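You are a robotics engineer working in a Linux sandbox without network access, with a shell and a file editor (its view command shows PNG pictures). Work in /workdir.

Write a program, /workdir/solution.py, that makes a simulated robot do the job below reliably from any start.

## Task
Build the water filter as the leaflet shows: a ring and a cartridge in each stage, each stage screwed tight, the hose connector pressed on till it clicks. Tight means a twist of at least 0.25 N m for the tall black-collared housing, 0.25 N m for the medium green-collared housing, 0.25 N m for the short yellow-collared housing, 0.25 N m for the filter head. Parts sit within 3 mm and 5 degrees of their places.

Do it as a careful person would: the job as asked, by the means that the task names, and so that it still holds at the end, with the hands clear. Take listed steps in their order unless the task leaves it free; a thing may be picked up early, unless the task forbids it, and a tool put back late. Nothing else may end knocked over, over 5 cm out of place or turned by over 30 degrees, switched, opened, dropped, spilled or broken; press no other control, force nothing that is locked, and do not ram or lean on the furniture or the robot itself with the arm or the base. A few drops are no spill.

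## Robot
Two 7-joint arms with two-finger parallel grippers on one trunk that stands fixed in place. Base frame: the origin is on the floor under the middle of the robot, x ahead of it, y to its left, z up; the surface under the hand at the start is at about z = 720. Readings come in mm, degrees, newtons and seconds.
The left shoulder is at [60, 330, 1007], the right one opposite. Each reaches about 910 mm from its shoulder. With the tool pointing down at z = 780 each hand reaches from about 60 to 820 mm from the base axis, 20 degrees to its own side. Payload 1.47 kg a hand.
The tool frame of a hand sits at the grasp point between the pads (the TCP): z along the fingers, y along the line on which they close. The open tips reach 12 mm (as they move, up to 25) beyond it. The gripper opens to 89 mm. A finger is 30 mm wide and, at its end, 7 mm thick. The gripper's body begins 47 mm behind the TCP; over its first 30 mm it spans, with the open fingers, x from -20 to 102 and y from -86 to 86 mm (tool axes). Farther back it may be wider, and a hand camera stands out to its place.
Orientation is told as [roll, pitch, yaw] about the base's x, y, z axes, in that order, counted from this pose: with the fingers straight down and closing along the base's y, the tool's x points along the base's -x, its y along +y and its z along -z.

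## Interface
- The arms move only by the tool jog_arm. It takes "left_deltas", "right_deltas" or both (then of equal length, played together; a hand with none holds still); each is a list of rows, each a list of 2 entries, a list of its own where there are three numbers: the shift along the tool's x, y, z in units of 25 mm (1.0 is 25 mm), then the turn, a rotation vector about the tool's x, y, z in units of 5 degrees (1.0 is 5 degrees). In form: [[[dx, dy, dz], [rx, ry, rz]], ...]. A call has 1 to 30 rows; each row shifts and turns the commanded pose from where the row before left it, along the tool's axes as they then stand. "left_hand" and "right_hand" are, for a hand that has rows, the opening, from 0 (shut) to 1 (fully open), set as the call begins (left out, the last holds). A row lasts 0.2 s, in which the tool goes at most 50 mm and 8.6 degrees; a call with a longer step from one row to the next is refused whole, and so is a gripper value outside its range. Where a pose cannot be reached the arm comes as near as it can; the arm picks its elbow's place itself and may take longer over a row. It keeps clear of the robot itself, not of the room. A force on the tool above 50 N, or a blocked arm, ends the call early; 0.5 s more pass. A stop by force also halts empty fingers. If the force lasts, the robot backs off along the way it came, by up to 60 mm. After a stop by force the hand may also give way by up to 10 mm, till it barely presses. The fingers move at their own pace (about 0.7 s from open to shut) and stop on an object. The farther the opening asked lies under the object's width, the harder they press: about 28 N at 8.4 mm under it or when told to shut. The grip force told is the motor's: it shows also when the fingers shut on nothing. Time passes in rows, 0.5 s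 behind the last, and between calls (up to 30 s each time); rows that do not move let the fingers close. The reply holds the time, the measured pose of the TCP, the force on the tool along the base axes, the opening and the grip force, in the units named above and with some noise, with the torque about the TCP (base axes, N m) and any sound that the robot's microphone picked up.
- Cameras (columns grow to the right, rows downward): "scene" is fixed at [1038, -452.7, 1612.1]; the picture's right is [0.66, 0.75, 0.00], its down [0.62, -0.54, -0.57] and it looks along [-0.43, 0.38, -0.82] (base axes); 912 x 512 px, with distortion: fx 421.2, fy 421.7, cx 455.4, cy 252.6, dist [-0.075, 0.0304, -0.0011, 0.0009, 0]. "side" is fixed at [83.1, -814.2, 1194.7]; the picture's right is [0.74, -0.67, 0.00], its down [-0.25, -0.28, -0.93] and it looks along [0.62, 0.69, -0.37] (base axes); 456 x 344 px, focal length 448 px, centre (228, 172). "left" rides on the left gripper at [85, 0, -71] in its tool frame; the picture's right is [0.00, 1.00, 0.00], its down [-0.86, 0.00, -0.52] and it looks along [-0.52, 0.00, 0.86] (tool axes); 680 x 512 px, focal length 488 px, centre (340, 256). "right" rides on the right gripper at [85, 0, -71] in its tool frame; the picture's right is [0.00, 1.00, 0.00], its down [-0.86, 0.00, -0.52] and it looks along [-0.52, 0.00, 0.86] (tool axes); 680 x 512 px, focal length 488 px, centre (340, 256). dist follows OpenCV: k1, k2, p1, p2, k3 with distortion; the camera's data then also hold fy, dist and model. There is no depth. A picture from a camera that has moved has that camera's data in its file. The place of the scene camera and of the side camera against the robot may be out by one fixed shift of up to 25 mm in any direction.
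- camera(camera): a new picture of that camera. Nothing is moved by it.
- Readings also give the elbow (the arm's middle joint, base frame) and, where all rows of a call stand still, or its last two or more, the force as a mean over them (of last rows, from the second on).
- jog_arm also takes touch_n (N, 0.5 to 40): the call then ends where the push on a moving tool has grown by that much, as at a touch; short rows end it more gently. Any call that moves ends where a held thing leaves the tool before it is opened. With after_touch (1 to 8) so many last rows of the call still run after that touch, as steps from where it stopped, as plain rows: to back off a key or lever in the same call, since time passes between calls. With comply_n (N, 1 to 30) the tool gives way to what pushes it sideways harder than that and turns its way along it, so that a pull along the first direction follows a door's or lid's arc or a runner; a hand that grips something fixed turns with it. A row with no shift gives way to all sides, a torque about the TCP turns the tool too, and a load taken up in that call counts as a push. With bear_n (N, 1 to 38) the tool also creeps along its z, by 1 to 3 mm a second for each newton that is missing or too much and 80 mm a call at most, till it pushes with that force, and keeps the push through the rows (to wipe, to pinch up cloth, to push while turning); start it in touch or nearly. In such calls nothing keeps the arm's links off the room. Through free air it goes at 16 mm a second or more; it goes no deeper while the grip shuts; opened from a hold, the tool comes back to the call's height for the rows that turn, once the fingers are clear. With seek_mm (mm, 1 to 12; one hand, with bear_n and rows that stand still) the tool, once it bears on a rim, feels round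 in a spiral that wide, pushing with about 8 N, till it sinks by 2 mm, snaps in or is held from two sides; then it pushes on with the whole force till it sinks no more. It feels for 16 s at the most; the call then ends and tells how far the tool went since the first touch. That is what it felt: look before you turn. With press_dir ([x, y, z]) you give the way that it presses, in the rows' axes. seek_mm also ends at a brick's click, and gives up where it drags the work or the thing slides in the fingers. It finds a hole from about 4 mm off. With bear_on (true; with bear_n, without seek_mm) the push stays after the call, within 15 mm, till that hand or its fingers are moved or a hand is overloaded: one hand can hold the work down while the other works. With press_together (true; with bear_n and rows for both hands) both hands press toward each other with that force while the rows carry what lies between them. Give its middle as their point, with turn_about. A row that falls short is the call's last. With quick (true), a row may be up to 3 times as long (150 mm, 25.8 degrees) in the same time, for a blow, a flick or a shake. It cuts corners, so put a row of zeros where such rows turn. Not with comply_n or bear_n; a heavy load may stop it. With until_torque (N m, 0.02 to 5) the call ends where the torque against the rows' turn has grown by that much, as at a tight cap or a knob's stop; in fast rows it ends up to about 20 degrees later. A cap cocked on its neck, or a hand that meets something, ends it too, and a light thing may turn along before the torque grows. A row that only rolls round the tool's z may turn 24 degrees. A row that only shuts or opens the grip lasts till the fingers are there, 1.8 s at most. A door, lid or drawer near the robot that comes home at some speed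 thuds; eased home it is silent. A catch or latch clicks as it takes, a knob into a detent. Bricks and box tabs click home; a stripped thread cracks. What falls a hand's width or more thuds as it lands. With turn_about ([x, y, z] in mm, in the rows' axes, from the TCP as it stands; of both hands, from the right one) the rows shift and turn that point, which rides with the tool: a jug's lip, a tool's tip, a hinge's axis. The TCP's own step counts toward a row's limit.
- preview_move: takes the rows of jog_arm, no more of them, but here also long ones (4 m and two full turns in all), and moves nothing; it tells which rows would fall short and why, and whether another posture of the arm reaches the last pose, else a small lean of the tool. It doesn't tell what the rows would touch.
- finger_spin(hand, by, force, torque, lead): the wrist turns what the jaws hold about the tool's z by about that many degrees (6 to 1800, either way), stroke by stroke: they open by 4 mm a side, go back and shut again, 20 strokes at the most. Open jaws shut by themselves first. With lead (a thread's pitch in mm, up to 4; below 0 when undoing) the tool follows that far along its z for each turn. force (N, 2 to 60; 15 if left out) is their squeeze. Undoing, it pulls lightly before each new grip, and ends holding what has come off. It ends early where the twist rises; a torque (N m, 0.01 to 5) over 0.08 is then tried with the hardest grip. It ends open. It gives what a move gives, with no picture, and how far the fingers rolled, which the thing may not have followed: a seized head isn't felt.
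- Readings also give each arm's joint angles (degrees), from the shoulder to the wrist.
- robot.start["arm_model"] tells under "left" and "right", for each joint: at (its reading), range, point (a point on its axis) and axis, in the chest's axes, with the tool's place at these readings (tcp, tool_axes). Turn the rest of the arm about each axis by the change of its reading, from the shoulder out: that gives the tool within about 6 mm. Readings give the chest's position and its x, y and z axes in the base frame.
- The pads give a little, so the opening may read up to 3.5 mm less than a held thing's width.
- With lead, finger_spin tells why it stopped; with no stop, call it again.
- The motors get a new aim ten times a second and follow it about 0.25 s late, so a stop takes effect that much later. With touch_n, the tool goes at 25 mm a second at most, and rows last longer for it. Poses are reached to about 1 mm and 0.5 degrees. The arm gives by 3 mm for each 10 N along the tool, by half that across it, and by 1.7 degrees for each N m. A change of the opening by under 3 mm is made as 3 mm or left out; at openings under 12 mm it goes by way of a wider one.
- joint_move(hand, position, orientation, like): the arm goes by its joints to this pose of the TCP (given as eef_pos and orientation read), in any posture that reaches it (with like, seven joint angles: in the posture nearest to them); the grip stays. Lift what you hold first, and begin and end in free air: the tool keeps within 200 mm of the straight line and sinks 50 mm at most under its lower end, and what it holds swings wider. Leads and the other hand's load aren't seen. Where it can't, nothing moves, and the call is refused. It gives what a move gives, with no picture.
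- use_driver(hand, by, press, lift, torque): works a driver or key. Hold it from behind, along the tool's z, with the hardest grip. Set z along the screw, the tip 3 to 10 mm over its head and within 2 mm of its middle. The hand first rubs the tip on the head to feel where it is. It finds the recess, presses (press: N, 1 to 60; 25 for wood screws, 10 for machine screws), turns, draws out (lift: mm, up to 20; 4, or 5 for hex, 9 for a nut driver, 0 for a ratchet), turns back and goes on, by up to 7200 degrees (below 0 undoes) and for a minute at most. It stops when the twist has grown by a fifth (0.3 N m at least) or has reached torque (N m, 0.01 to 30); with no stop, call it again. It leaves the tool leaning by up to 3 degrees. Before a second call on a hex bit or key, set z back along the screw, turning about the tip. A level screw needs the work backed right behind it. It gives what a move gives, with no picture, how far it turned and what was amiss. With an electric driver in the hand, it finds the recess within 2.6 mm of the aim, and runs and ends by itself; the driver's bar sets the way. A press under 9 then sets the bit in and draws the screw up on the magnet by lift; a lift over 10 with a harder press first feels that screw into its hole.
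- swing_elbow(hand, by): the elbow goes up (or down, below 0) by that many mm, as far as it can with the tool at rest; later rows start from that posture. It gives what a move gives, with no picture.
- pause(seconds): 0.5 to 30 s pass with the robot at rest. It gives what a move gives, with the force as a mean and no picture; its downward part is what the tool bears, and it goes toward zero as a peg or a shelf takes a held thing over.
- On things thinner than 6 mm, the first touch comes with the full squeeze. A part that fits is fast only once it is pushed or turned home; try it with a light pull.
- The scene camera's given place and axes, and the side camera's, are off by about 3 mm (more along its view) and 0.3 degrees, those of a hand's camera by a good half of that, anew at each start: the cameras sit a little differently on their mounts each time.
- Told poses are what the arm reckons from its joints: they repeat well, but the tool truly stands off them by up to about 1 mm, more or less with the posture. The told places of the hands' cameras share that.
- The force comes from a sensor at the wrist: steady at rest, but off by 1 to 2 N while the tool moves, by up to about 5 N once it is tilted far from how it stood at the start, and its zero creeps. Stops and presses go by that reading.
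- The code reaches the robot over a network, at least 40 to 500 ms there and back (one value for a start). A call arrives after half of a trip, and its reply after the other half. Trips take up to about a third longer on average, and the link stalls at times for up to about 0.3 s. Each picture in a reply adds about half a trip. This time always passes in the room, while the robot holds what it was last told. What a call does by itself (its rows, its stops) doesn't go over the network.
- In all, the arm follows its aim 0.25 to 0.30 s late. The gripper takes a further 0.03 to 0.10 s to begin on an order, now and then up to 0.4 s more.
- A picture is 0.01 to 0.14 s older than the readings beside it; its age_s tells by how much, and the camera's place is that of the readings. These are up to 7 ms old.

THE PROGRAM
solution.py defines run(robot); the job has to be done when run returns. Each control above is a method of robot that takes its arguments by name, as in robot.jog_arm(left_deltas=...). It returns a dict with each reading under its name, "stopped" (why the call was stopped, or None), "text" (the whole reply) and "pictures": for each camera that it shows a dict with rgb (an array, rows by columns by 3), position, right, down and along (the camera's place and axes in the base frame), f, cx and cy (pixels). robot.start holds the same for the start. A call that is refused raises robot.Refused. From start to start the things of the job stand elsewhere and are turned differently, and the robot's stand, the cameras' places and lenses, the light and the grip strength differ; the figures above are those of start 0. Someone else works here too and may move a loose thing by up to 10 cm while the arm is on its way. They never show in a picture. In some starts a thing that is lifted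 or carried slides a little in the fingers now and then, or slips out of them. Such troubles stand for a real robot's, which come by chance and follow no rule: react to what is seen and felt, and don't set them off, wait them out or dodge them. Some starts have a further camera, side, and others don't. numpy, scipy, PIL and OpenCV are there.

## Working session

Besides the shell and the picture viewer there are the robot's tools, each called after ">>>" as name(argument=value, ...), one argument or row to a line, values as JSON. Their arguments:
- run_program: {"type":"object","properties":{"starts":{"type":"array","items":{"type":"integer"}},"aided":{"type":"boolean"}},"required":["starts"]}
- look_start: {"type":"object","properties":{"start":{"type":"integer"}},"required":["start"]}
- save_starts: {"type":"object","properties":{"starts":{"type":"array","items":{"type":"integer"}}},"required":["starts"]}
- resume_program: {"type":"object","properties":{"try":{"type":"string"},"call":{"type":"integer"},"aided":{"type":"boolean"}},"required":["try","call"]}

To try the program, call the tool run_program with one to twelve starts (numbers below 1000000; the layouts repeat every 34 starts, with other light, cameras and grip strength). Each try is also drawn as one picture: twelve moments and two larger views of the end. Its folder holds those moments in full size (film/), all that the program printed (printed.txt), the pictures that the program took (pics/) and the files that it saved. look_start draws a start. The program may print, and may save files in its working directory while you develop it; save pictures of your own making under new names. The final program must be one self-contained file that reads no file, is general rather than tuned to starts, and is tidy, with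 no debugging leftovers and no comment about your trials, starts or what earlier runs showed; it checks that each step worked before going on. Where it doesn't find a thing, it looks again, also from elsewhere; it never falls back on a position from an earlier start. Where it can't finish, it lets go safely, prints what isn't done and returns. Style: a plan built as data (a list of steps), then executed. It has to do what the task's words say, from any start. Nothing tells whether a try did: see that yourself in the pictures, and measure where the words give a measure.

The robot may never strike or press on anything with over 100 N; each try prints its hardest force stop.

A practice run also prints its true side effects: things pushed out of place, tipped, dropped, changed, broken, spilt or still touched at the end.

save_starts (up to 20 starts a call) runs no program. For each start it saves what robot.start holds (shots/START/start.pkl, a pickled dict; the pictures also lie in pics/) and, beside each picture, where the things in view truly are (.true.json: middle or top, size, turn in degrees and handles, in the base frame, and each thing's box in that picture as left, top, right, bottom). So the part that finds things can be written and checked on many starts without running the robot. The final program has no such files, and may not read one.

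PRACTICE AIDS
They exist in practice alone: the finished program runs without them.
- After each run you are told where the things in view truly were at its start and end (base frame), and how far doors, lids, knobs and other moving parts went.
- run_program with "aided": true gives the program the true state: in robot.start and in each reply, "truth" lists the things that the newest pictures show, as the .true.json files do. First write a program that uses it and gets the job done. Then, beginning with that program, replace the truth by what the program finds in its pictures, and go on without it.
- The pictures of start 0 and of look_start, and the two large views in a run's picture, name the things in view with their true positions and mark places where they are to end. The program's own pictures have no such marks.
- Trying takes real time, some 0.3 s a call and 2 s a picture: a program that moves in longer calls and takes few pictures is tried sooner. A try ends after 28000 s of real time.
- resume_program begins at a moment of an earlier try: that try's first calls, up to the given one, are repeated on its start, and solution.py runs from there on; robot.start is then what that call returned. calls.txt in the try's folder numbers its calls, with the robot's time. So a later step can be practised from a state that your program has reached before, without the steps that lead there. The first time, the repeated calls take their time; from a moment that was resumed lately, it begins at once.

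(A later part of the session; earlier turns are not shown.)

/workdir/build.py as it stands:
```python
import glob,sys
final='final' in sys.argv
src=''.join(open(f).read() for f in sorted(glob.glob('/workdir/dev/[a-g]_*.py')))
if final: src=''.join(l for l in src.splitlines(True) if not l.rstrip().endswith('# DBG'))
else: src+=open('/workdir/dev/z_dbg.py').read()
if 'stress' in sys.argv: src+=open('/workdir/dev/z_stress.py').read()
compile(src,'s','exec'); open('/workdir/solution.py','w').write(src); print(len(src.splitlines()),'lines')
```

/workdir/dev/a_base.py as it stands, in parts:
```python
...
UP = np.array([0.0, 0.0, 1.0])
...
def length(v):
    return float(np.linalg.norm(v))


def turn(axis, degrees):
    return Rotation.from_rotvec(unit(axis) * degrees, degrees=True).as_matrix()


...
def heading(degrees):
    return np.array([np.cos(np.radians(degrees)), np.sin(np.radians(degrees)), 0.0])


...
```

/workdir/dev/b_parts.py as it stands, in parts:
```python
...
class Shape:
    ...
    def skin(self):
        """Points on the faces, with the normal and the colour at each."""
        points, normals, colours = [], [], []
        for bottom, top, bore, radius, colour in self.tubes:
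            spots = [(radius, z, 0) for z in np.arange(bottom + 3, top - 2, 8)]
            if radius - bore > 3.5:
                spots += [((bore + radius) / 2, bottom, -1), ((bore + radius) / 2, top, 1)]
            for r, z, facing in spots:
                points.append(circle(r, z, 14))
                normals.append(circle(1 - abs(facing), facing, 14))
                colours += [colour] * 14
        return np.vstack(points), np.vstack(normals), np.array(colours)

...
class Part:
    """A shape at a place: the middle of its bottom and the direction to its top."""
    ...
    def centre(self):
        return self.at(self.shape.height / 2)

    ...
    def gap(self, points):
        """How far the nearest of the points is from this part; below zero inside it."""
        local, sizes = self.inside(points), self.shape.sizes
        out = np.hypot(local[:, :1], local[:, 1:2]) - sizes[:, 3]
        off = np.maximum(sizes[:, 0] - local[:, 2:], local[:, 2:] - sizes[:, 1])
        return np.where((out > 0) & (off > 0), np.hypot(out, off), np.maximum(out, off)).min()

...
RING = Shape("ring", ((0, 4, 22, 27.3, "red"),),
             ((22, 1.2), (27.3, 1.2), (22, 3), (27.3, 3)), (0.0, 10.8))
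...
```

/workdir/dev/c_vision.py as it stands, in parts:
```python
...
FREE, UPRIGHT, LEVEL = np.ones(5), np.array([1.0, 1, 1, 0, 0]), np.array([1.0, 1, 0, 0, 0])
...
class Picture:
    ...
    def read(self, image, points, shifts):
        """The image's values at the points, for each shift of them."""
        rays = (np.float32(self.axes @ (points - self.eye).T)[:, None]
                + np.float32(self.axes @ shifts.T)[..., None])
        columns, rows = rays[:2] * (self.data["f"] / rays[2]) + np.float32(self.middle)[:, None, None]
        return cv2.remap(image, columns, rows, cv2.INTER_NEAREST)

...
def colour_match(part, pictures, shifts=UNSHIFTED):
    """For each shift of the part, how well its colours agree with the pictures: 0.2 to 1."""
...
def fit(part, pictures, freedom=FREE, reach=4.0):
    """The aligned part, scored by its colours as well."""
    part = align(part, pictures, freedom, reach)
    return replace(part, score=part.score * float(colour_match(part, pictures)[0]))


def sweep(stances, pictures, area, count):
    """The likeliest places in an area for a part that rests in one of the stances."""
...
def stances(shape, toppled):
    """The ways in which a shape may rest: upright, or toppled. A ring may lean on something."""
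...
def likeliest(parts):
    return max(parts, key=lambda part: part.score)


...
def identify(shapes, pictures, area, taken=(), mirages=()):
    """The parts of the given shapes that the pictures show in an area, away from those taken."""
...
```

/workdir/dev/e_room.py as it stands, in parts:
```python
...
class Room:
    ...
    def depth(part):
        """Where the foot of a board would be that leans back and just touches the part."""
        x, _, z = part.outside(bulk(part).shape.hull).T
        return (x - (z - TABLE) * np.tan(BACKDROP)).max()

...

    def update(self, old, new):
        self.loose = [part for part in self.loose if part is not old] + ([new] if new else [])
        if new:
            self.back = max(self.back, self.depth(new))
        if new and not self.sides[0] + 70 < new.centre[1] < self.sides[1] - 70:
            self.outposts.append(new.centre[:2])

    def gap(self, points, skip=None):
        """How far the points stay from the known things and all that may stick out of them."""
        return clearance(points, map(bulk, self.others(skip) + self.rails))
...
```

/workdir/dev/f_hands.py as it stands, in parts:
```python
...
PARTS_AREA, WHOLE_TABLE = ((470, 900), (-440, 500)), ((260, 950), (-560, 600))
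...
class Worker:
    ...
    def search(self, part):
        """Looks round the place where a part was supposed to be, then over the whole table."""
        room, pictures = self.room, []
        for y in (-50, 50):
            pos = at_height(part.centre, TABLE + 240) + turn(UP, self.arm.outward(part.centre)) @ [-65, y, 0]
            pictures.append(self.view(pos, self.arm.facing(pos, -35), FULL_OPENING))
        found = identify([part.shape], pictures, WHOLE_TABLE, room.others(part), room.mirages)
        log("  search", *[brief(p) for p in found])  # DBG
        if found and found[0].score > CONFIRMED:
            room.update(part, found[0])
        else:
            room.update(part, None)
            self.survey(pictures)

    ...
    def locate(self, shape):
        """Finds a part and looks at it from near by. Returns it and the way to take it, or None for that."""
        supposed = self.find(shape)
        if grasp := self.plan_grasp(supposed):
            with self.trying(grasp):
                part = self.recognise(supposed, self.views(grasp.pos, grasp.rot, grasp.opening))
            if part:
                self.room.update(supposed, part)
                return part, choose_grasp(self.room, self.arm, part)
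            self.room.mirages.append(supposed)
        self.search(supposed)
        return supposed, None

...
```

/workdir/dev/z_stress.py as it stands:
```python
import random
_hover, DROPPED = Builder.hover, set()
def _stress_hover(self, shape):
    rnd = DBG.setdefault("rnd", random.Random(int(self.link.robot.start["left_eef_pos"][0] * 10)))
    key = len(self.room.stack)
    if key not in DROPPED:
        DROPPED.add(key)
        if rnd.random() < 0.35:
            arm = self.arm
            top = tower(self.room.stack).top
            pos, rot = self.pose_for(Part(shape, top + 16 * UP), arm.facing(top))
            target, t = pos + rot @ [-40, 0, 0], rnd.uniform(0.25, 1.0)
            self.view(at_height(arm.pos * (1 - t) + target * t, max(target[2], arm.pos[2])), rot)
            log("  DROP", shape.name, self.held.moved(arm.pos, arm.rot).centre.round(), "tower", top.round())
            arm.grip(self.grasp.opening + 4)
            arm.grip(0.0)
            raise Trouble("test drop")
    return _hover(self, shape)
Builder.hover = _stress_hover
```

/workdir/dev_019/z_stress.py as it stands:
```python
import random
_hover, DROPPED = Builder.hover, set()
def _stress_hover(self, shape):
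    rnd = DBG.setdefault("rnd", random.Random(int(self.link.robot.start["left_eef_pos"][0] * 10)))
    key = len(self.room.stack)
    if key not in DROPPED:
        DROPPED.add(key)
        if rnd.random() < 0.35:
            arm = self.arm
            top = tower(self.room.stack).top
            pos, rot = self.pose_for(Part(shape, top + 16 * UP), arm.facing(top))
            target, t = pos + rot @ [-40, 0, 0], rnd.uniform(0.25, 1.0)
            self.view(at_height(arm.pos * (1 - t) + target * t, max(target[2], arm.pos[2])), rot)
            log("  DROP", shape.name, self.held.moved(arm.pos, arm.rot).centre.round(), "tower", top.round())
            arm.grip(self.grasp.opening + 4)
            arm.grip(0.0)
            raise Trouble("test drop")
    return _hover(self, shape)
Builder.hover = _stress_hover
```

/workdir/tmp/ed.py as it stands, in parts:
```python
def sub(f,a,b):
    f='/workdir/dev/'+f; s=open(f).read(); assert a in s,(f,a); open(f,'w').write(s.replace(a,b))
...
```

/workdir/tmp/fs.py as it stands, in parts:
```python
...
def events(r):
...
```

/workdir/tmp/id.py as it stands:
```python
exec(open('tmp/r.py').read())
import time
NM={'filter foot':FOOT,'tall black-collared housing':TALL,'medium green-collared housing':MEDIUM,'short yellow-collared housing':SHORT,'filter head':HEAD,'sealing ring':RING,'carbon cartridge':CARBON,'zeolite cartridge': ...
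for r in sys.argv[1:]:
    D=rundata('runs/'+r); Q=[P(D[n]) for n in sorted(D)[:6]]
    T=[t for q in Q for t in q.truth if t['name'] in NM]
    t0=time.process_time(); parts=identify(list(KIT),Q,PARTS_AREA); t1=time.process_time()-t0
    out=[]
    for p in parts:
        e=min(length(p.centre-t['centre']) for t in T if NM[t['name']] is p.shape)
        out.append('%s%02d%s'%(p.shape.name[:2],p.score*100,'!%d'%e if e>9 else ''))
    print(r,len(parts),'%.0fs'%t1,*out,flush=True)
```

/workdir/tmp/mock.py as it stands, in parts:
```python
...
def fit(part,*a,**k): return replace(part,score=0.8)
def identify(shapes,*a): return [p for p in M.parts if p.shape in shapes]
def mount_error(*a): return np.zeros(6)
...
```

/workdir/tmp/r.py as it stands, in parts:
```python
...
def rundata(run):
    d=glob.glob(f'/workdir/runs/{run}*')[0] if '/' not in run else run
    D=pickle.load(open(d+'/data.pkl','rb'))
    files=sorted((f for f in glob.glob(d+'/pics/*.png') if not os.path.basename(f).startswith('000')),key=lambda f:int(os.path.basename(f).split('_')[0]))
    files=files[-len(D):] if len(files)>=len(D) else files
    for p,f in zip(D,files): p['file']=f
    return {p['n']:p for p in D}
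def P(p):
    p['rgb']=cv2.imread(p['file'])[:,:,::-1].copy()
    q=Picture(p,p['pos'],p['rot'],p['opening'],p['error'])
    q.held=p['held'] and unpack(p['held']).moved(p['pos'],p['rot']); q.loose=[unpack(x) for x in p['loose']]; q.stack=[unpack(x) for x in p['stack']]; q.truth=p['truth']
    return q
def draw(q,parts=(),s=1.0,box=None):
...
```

```bash
cd /workdir; export OMP_NUM_THREADS=1 OPENBLAS_NUM_THREADS=1; diff <(cat /tmp/o1 /tmp/o2 | sed 's/ [0-9]*s$//') <(cat /tmp/o3 /tmp/o4| sed 's/ [0-9]*s$//') | grep '^>' ; cat /tmp/o3 /tmp/o4 | awk '{print $NF}' | sort -n | uniq -c | tr '\n' ' '
R=$(ls runs | grep -E "^01[78]_" | grep -v png); A=$(echo "$R" | awk 'NR%2'); B=$(echo "$R" | awk 'NR%2==0'); (python3 tmp/id.py $A > /tmp/o1 2>&1 & python3 tmp/id.py $B > /tmp/o2 2>&1; wait); cat /tmp/o1 /tmp/o2
```

```text
> 1 967 conn truth s0.60 t0 err 3 T0
> 3 658 felt truth s0.33 t88 err 6 T90
> 3 697 felt truth s0.28 t118 err 347 T90
> 5 502 felt truth s0.91 t1 err 1 T180
> 5 672 mesh truth s0.52 t22 err 3 T16
> 5 802 conn truth s0.66 t90 err 1 T90
> 6 192 tall truth s0.56 t90 err 3 T90
> 6 407 zeol truth s0.70 t92 err 1 T90
> 6 428 zeol truth s0.32 t101 err 206 T90
> 7 671 mesh truth s0.31 t93 err 114 T90
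> 7 842 head truth s0.43 t129 err 21 T132
> 11 380 zeol truth s0.44 t87 err 306 T90
> 11 631 felt truth s0.55 t90 err 1 T90
> 11 802 ring truth s0.74 t15 err 0 T14
> 12 40 foot truth s0.97 t1 err 5 T0
> 12 514 felt truth s0.66 t80 err 2 T90
> 12 734 ring truth s0.75 t23 err 0 T22
> 12 838 head truth s0.93 t0 err 3 T0
> 14 281 ring none  s0.88 t0 err -1 T0
> 14 604 ring truth s1.10 t1 err 1 T0
> 15 38 foot truth s0.73 t0 err 3 T0
> 15 601 shor truth s0.47 t104 err 9 T117
> 16 90 ring truth s0.32 t4 err 369 T53
> 21 549 felt truth s0.59 t95 err 3 T90
> 21 557 felt truth s0.57 t95 err 3 T90
> 22 438 felt truth s0.61 t93 err 3 T90
> 22 543 shor none  s0.45 t180 err -1 T0
     26 0s      12 1s      13 2s       3 3s       2 4s       3 5s       1 6s 017_start0 14 34s fo61 ta60 me84 sh87 he73 co36 ca93 ze79 fe71 me76 ri83 ri78 ri71 ri88
017_start17 14 36s fo75 ta64 me93 sh88 he74 co34 ca96 ze91 fe79 me52 ri82 ri79 ri68 ri72
017_start2 14 10s fo64 ta75 me79 sh72 he75 co35 ca66 ze68 fe63 me53 ri73 ri76 ri72 ri59
017_start32 14 14s fo58 ta79 me77 sh89 he62 co62 ca82 ze71 fe64 me74 ri89 ri81 ri66 ri36!95
018_start10 14 9s fo64 ta76 me75 sh77 he76 co57 ca93 ze85 fe72 me72 ri83 ri78 ri69 ri76
018_start19 14 42s fo64 ta61 me84 sh80 he75 co66 ca95 ze84 fe72 me78 ri83 ri81 ri74 ri76
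018_start24 14 50s fo74 ta64 me83 sh95 he78 co51 ca74 ze67 fe63 me44 ri80 ri70 ri60 ri64
018_start29 14 34s fo89 ta76 me79 sh87 he85 co51 ca105 ze102 fe92 me81 ri85 ri85 ri79 ri72
018_start31 14 54s fo63 ta45 me70 sh92 he67 co59 ca90 ze81 fe79 me44 ri66 ri62 ri68 ri49
018_start4 14 33s fo74 ta64 me84 sh92 he88 co65 ca95 ze91 fe72 me86 ri78 ri73 ri71 ri67
017_start13 14 31s fo69 ta86 me80 sh95 he67 co63 ca94 ze93 fe91 me57 ri80 ri77 ri72 ri67
017_start18 14 9s fo86 ta91 me92 sh93 he91 co44 ca102 ze97 fe93 me87 ri83 ri72 ri79 ri68
017_start20 14 37s fo66 ta53 me84 sh89 he73 co36 ca80 ze68 fe64 me65 ri89 ri81 ri66 ri80
017_start8 14 9s fo73 ta88 me86 sh91 he81 co48 ca85 ze80 fe60 me69 ri71 ri65 ri59 ri52
018_start18 14 8s fo88 ta87 me89 sh90 he88 co43 ca101 ze98 fe84 me84 ri83 ri79 ri73 ri71
018_start20 14 36s fo67 ta55 me83 sh91 he77 co36 ca81 ze71 fe59 me69 ri89 ri84 ri83 ri67
018_start27 14 31s fo67 ta55 me77 sh86 he72 co39 ca83 ze77 fe77 me75 ri86 ri77 ri61 ri72
018_start30 14 32s fo61 ta72 me86 sh98 he90 co49 ca83 ze76 fe61 me75 ri81 ri70 ri70 ri70
018_start33 14 37s fo73 ta82 me94 sh95 he85 co51 ca91 ze86 fe77 me80 ri75 ri68 ri68 ri66
018_start9 14 9s fo65 ta81 me77 sh77 he66 co31 ca93 ze84 fe80 me83 ri79 ri84 ri77 ri71
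```

```bash
cd /workdir; export OMP_NUM_THREADS=1 OPENBLAS_NUM_THREADS=1; cat > tmp/v1.py <<'E'
exec(open('tmp/fs.py').read().split("if __name__")[0])
for n,shape,Q in events('019_start16'):
    if n!=90: continue
    T=[t for t in Q[1].truth if t['name']=='sealing ring'][0]; print(T)
    a=turn(UP,T['yaw'])@turn([1,0,0],T['tilt'])@UP; p=Part(RING,np.array(T['centre'])-2*a,a)
    f=fit(p,Q); print(f.centre,f.axis,f.score,f.lowest,Q[1].stack[0].gap(f.centre[None]))
    for g in sweep(stances(RING,True),Q,WHOLE_TABLE,11):
        f=fit(g,Q,FREE,6.0); print(g.centre,'%.0f %.2f'%(g.tilt,g.score),f.centre,'%.0f %.2f'%(f.tilt,f.score))
D=rundata('runs/017_start32'); Q=[P(D[n]) for n in sorted(D)[:6]]
for q in Q: print([t['centre'] for t in q.truth if t['name']=='sealing ring'])
F=identify([RING]*4,Q,PARTS_AREA); print([(f.centre,f.tilt,f.score) for f in F])
E
python3 tmp/v1.py; grep survey runs/017_start32/printed.txt | cut -c1-400
```

```text
{'name': 'sealing ring', 'centre': [446.0, 0.0, 756.0], 'size': [55.0, 55.0, 4.0], 'yaw': -95.0, 'tilt': 53, 'foot_top_z': [728.0, 785.0]}
[445.74  -0.16 757.92] [-1.    0.03  0.04] 0.2580248010158539 730.5602645910109 11.589730750716583
[ 509.   -266.    746.51] 55 0.30 [ 510.31 -270.59  739.81] 60 0.37
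[545.     4.   753.51] 55 0.30 [570.39  13.57 718.98] 51 0.46
[ 503.   -206.    760.51] 55 0.30 [ 509.04 -213.21  749.94] 52 0.36
[545.    43.   753.51] 55 0.30 [568.98  57.18 720.9 ] 51 0.46
[ 548.   -200.    746.51] 55 0.30 [ 539.32 -189.13  749.69] 55 0.32
[ 509.   -236.    746.51] 55 0.30 [ 505.93 -223.93  748.08] 61 0.37
[545.    67.   753.51] 55 0.30 [571.48  84.43 718.29] 50 0.43
[ 539.   -203.    760.51] 55 0.30 [ 540.35 -207.62  753.42] 47 0.34
[ 563.   -200.    746.51] 55 0.29 [ 564.39 -197.97  752.  ] 45 0.39
[ 551.   -275.    757.23] 80 0.29 [ 549.87 -277.2   753.37] 91 0.17
[ 512.   -203.    746.51] 55 0.29 [ 512.87 -199.82  738.53] 59 0.40
[[558.0, -164.0, 739.0], [557.0, -242.0, 739.0], [636.0, -164.0, 739.0], [635.0, -242.0, 739.0]]
[[558.0, -164.0, 739.0], [557.0, -242.0, 739.0], [636.0, -164.0, 739.0], [635.0, -242.0, 739.0]]
[[558.0, -164.0, 739.0], [557.0, -242.0, 739.0], [636.0, -164.0, 739.0], [635.0, -242.0, 739.0]]
[[558.0, -164.0, 739.0], [557.0, -242.0, 739.0], [636.0, -164.0, 739.0], [635.0, -242.0, 739.0]]
[[558.0, -164.0, 739.0], [557.0, -242.0, 739.0], [636.0, -164.0, 739.0], [635.0, -242.0, 739.0]]
[[558.0, -164.0, 739.0], [557.0, -242.0, 739.0], [636.0, -164.0, 739.0], [635.0, -242.0, 739.0]]
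[(array([ 559.71, -242.77,  736.3 ]), 1.1037517982377365, 0.8924315669319848), (array([ 638.03, -243.2 ,  736.37]), 0.5516331686986375, 0.8189830562342769), (array([ 560.26, -164.54,  736.67]), 0.203183799984048, 0.6676921917467701), (array([ 721.89, -204.46,  747.38]), 58.259590845802435, 0.36446556150913245)]
  17   47 survey 14 of 14 tall [678 327 760] t1 s0.82 err[-3.8  0.8  3.4] T0 shor [575 327 753] t0 s0.90 err[-3.1  0.8  4.3] T0 conn [ 705 -244  748] t0 s0.63 err[ 3.8 -0.9 -3.6] T0 ring [ 636 -165  736] t15 s0.49 err[-0.2 -1.1 -2.9] T0
```

```bash
cd /workdir; export OMP_NUM_THREADS=1 OPENBLAS_NUM_THREADS=1; cat > tmp/e.py <<'E'
exec(open('/workdir/tmp/ed.py').read())
sub('b_parts.py','''            spots = [(radius, z, 0) for z in np.arange(bottom + 3, top - 2, 8)]
''','''            heights = np.arange(bottom + 3, top - 2, 8) if self.height > 5 else [self.height / 2]
            spots = [(radius, z, 0) for z in heights]
''')
sub('e_room.py','''    def update(self, old, new):
        self.loose = [part for part in self.loose if part is not old] + ([new] if new else [])
        if new:
            self.back = max(self.back, self.depth(new))
        if new and not self.sides[0] + 70 < new.centre[1] < self.sides[1] - 70:
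            self.outposts.append(new.centre[:2])
''','''    def update(self, old, new):
        self.loose = [part for part in self.loose if part is not old] + ([new] if new else [])

    def widen(self, part):
        """Notes that nothing unknown stands where this part surely is."""
        self.back = max(self.back, self.depth(part))
        if not self.sides[0] + 70 < part.centre[1] < self.sides[1] - 70:
            self.outposts.append(part.centre[:2])
''')
sub('f_hands.py','''            room.update(part, found[0])
        else:''','''            room.update(part, found[0])
            if length((found[0].centre - part.centre)[:2]) < 100:
                room.widen(found[0])
        else:''')
sub('f_hands.py','''                self.room.update(supposed, part)
                return part,''','''                self.room.update(supposed, part)
                self.room.widen(part)
                return part,''')
E
python3 tmp/e.py; python3 tmp/v1.py
```

```text
{'name': 'sealing ring', 'centre': [446.0, 0.0, 756.0], 'size': [55.0, 55.0, 4.0], 'yaw': -95.0, 'tilt': 53, 'foot_top_z': [728.0, 785.0]}
[445.74  -0.16 757.92] [-1.    0.03  0.04] 0.21410568594932558 730.5602645910109 11.589730750716583
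[ 557.   -278.    750.23] 80 0.28 [ 568.67 -288.45  736.01] 89 0.55
[ 635.   -218.    738.38] 30 0.28 [ 638.04 -218.67  740.43] 19 0.20
[ 656.   -218.    746.51] 55 0.25 [ 644.27 -221.56  749.85] 44 0.11
[ 542.   -275.    752.35] 30 0.23 [ 537.53 -272.38  757.6 ] 32 0.07
[ 644.   -209.    752.35] 30 0.23 [ 646.84 -210.68  739.63] 1 0.67
[449.     1.   746.51] 55 0.23 [447.7    0.06 755.3 ] 48 0.32
[ 665.   -236.    738.36] 30 0.20 [ 664.27 -239.15  737.03] 39 0.19
[ 614.   -197.    746.51] 55 0.19 [ 620.26 -205.59  745.29] 38 0.17
[ 530.   -290.    760.51] 55 0.19 [ 538.39 -295.68  760.65] 56 0.15
[ 542.   -293.    746.51] 55 0.19 [ 548.34 -303.67  745.13] 56 0.16
[ 530.   -263.    760.51] 55 0.18 [ 528.75 -267.67  763.51] 65 0.14
[[558.0, -164.0, 739.0], [557.0, -242.0, 739.0], [636.0, -164.0, 739.0], [635.0, -242.0, 739.0]]
[[558.0, -164.0, 739.0], [557.0, -242.0, 739.0], [636.0, -164.0, 739.0], [635.0, -242.0, 739.0]]
[[558.0, -164.0, 739.0], [557.0, -242.0, 739.0], [636.0, -164.0, 739.0], [635.0, -242.0, 739.0]]
[[558.0, -164.0, 739.0], [557.0, -242.0, 739.0], [636.0, -164.0, 739.0], [635.0, -242.0, 739.0]]
[[558.0, -164.0, 739.0], [557.0, -242.0, 739.0], [636.0, -164.0, 739.0], [635.0, -242.0, 739.0]]
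[[558.0, -164.0, 739.0], [557.0, -242.0, 739.0], [636.0, -164.0, 739.0], [635.0, -242.0, 739.0]]
[(array([ 559.73, -242.78,  736.26]), 1.1231352008754127, 0.8784027874469759), (array([ 638.09, -243.22,  736.24]), 0.8135841349076247, 0.78594159159744), (array([ 560.25, -164.53,  736.72]), 0.10821645082922321, 0.6801553505117244), (array([ 638.57, -164.87,  736.52]), 0.3720724286169085, 0.6116415923588896)]
```

```bash
cd /workdir; export OMP_NUM_THREADS=1 OPENBLAS_NUM_THREADS=1; cat > tmp/v2.py <<'E'
exec(open('tmp/fs.py').read().split("if __name__")[0])
for n,shape,Q in events('019_start16'):
    if n!=90: continue
    best=[]
    for yaw in range(0,360,30):
        a=turn(heading(yaw),53)@UP; p=Part(RING,np.array([446,0,756.])-2*a,a); f=fit(p,Q,FREE,6.0); best.append(f); print(yaw,f.centre,f.axis,'%.2f %.2f'%(f.score,colour_match(f,Q)[0]))
    f=likeliest(best)
    g=[fit(g,Q,FREE,6.0) for g in sweep(stances(RING,True),Q,WHOLE_TABLE,11) if length(g.centre-f.centre)<20][0]; print(g.centre,g.axis,g.score, fit(g,Q,FREE,6.0).score)
    cv2.imwrite('tmp/o.png',np.hstack([draw(q,[f,g],3,(f.centre,70)) for q in Q]))
E
python3 tmp/v2.py
```

```text
0 [445.7   -3.56 751.77] [ 0.6  -0.24  0.76] 0.09 0.30
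30 [448.     0.12 754.88] [ 0.71 -0.21  0.67] 0.31 0.45
60 [447.3   -0.28 756.15] [ 0.72 -0.2   0.66] 0.33 0.45
90 [447.44  -0.16 756.06] [ 0.72 -0.2   0.66] 0.34 0.48
120 [445.76   1.21 751.17] [ 0.81 -0.12  0.58] 0.21 0.45
150 [446.7   -3.77 751.76] [ 0.78 -0.07  0.63] 0.19 0.48
180 [442.77  -5.52 753.11] [-0.36  0.59  0.72] -0.01 0.26
210 [451.71  -2.44 753.56] [-0.96 -0.06  0.27] 0.05 0.34
240 [446.37  -3.1  770.6 ] [-0.97 -0.1   0.21] 0.06 0.38
270 [444.47  -3.43 766.44] [-0.99 -0.03  0.14] 0.08 0.36
300 [447.11   0.76 753.22] [-1.    0.05  0.02] 0.22 0.50
330 [449.96   0.15 754.93] [ 0.45 -0.24  0.86] 0.10 0.34
[447.7    0.06 755.3 ] [ 0.71 -0.21  0.67] 0.31874049535164467 0.3272313503118662
```

View /workdir/tmp/o.png

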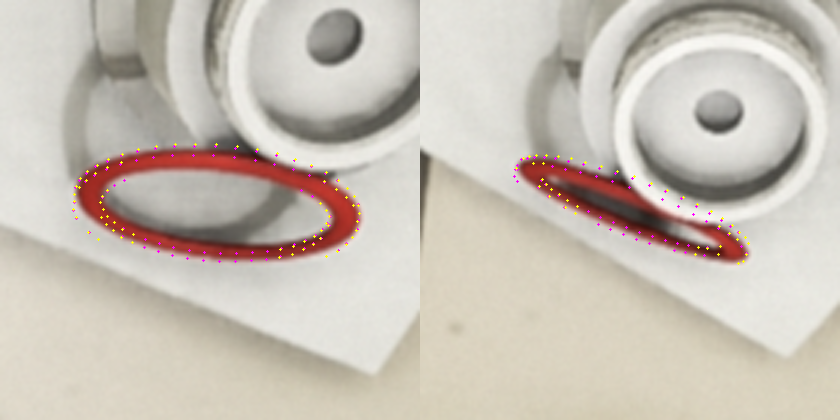

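```bash
cd /workdir; export OMP_NUM_THREADS=1 OPENBLAS_NUM_THREADS=1; sed -i 's/def identify(shapes,\*a): return \[p for p in M.parts if p.shape in shapes\]/def identify(shapes,*a): return [p for p in M.parts if p.shape in shapes]/; s/if .take. in names and .approach. not in names and w</if "pinch" in names and w</' tmp/mock.py; grep -n pinch tmp/mock.py | cut -c1-120; (python3 tmp/mock.py $(seq 0 16) > /tmp/o1 2>&1 & python3 tmp/mock.py $(seq 17 33) > /tmp/o2 2>&1; wait); cat /tmp/o1 /tmp/o2 | cut -c1-220
```

```text
32:            if "pinch" in names and w<m.r[h+'_width']: w+=10
0 t 1148 calls 439 cpu 12 side: 3 | The filter is built.
1 t 1178 calls 441 cpu 12 side: 3 | The filter is built.
2 t 1155 calls 440 cpu 13 side: 3 | The filter is built.
3 t 1117 calls 427 cpu 10 side: 2 | The filter is built.
4 t 1246 calls 478 cpu 19 side: 6 | The filter is built.
5 t 1209 calls 454 cpu 14 side: 4 | The filter is built.
6 t 1066 calls 401 cpu 6 side: 0 | The filter is built.
7 t 1193 calls 453 cpu 14 side: 4 | The filter is built.
8 t 1194 calls 444 cpu 11 side: 3 | The filter is built.
9 t 1148 calls 428 cpu 10 side: 2 | The filter is built.
10 t 1202 calls 454 cpu 17 side: 5 | The filter is built.
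11 t 1185 calls 452 cpu 13 side: 4 | The filter is built.
12 t 1146 calls 439 cpu 12 side: 3 | The filter is built.
13 t 1221 calls 465 cpu 16 side: 5 | The filter is built.
14 t 1186 calls 452 cpu 14 side: 4 | The filter is built.
15 t 1196 calls 453 cpu 15 side: 4 | The filter is built.
16 t 1060 calls 401 cpu 6 side: 0 | The filter is built.
17 t 1191 calls 454 cpu 15 side: 4 | The filter is built.
18 t 1293 calls 492 cpu 20 side: 7 | The filter is built.
19 t 1174 calls 440 cpu 12 side: 3 | The filter is built.
     2 reach left [505. 201. 849.] z[ 0.5  0.3 -0.8] j[ 81.   8. -63. 141. -53.  18. 178.] True ['follow', 'travel', 'set_down']
     2 reach left [488. 199. 849.] z[ 0.5  0.4 -0.8] j[ 86.   5. -64. 142. -60.  26. 180.] True ['follow', 'travel', 'set_down']
20 t 1190 calls 452 cpu 15 side: 4 | The filter is built.
21 t 1208 calls 452 cpu 17 side: 4 | The filter is built.
22 t 1158 calls 431 cpu 14 side: 2 | The filter is built.
23 t 1135 calls 427 cpu 13 side: 2 | The filter is built.
24 t 1230 calls 465 cpu 16 side: 5 | The filter is built.
25 t 1222 calls 465 cpu 17 side: 5 | The filter is built.
26 t 1189 calls 454 cpu 15 side: 4 | The filter is built.
27 t 1198 calls 455 cpu 15 side: 4 | The filter is built.
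28 t 1150 calls 440 cpu 11 side: 3 | The filter is built.
29 t 1263 calls 481 cpu 19 side: 6 | The filter is built.
30 t 1255 calls 478 cpu 18 side: 6 | The filter is built.
31 t 1256 calls 468 cpu 15 side: 5 | The filter is built.
32 t 1046 calls 400 cpu 6 side: 0 | The filter is built.
33 t 1157 calls 440 cpu 10 side: 3 | The filter is built.
```

```bash
cd /workdir; export OMP_NUM_THREADS=1 OPENBLAS_NUM_THREADS=1; R=$(ls runs | grep -E "^01[78]_" | grep -v png); A=$(echo "$R" | awk 'NR%2'); B=$(echo "$R" | awk 'NR%2==0'); (python3 tmp/id.py $A > /tmp/o1 2>&1 & python3 tmp/id.py $B > /tmp/o2 2>&1; wait); cat /tmp/o1 /tmp/o2 | awk '{print $1,$2,$3,$14,$15,$16,$17, ($0~/!/?"BAD":"")}' | paste - -
```

```text
017_start0 14 33s ri88 ri81 ri75 ri66 	017_start17 14 33s ri81 ri79 ri65 ri72 
017_start2 14 10s ri76 ri72 ri71 ri60 	017_start32 14 6s ri87 ri78 ri68 ri61 
018_start10 14 8s ri78 ri83 ri73 ri64 	018_start19 14 34s ri81 ri79 ri74 ri77 
018_start24 14 47s ri80 ri61 ri64 ri56 	018_start29 14 32s ri70 ri82 ri84 ri76 
018_start31 14 44s ri67 ri65 ri61 ri59 	018_start4 14 35s ri75 ri66 ri69 ri61 
017_start13 14 30s ri75 ri72 ri80 ri66 	017_start18 14 8s ri68 ri75 ri80 ri69 
017_start20 14 34s ri89 ri78 ri80 ri64 	017_start8 14 9s ri70 ri66 ri59 ri53 
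018_start18 14 7s ri80 ri77 ri71 ri69 	018_start20 14 34s ri89 ri79 ri82 ri64 
018_start27 14 31s ri86 ri77 ri59 ri71 	018_start30 14 30s ri66 ri64 ri79 ri64 
018_start33 14 37s ri75 ri65 ri69 ri65 	018_start9 14 10s ri82 ri79 ri68 ri77 
```

```bash
cd /workdir; python3 build.py
```

```text
1902 lines
```

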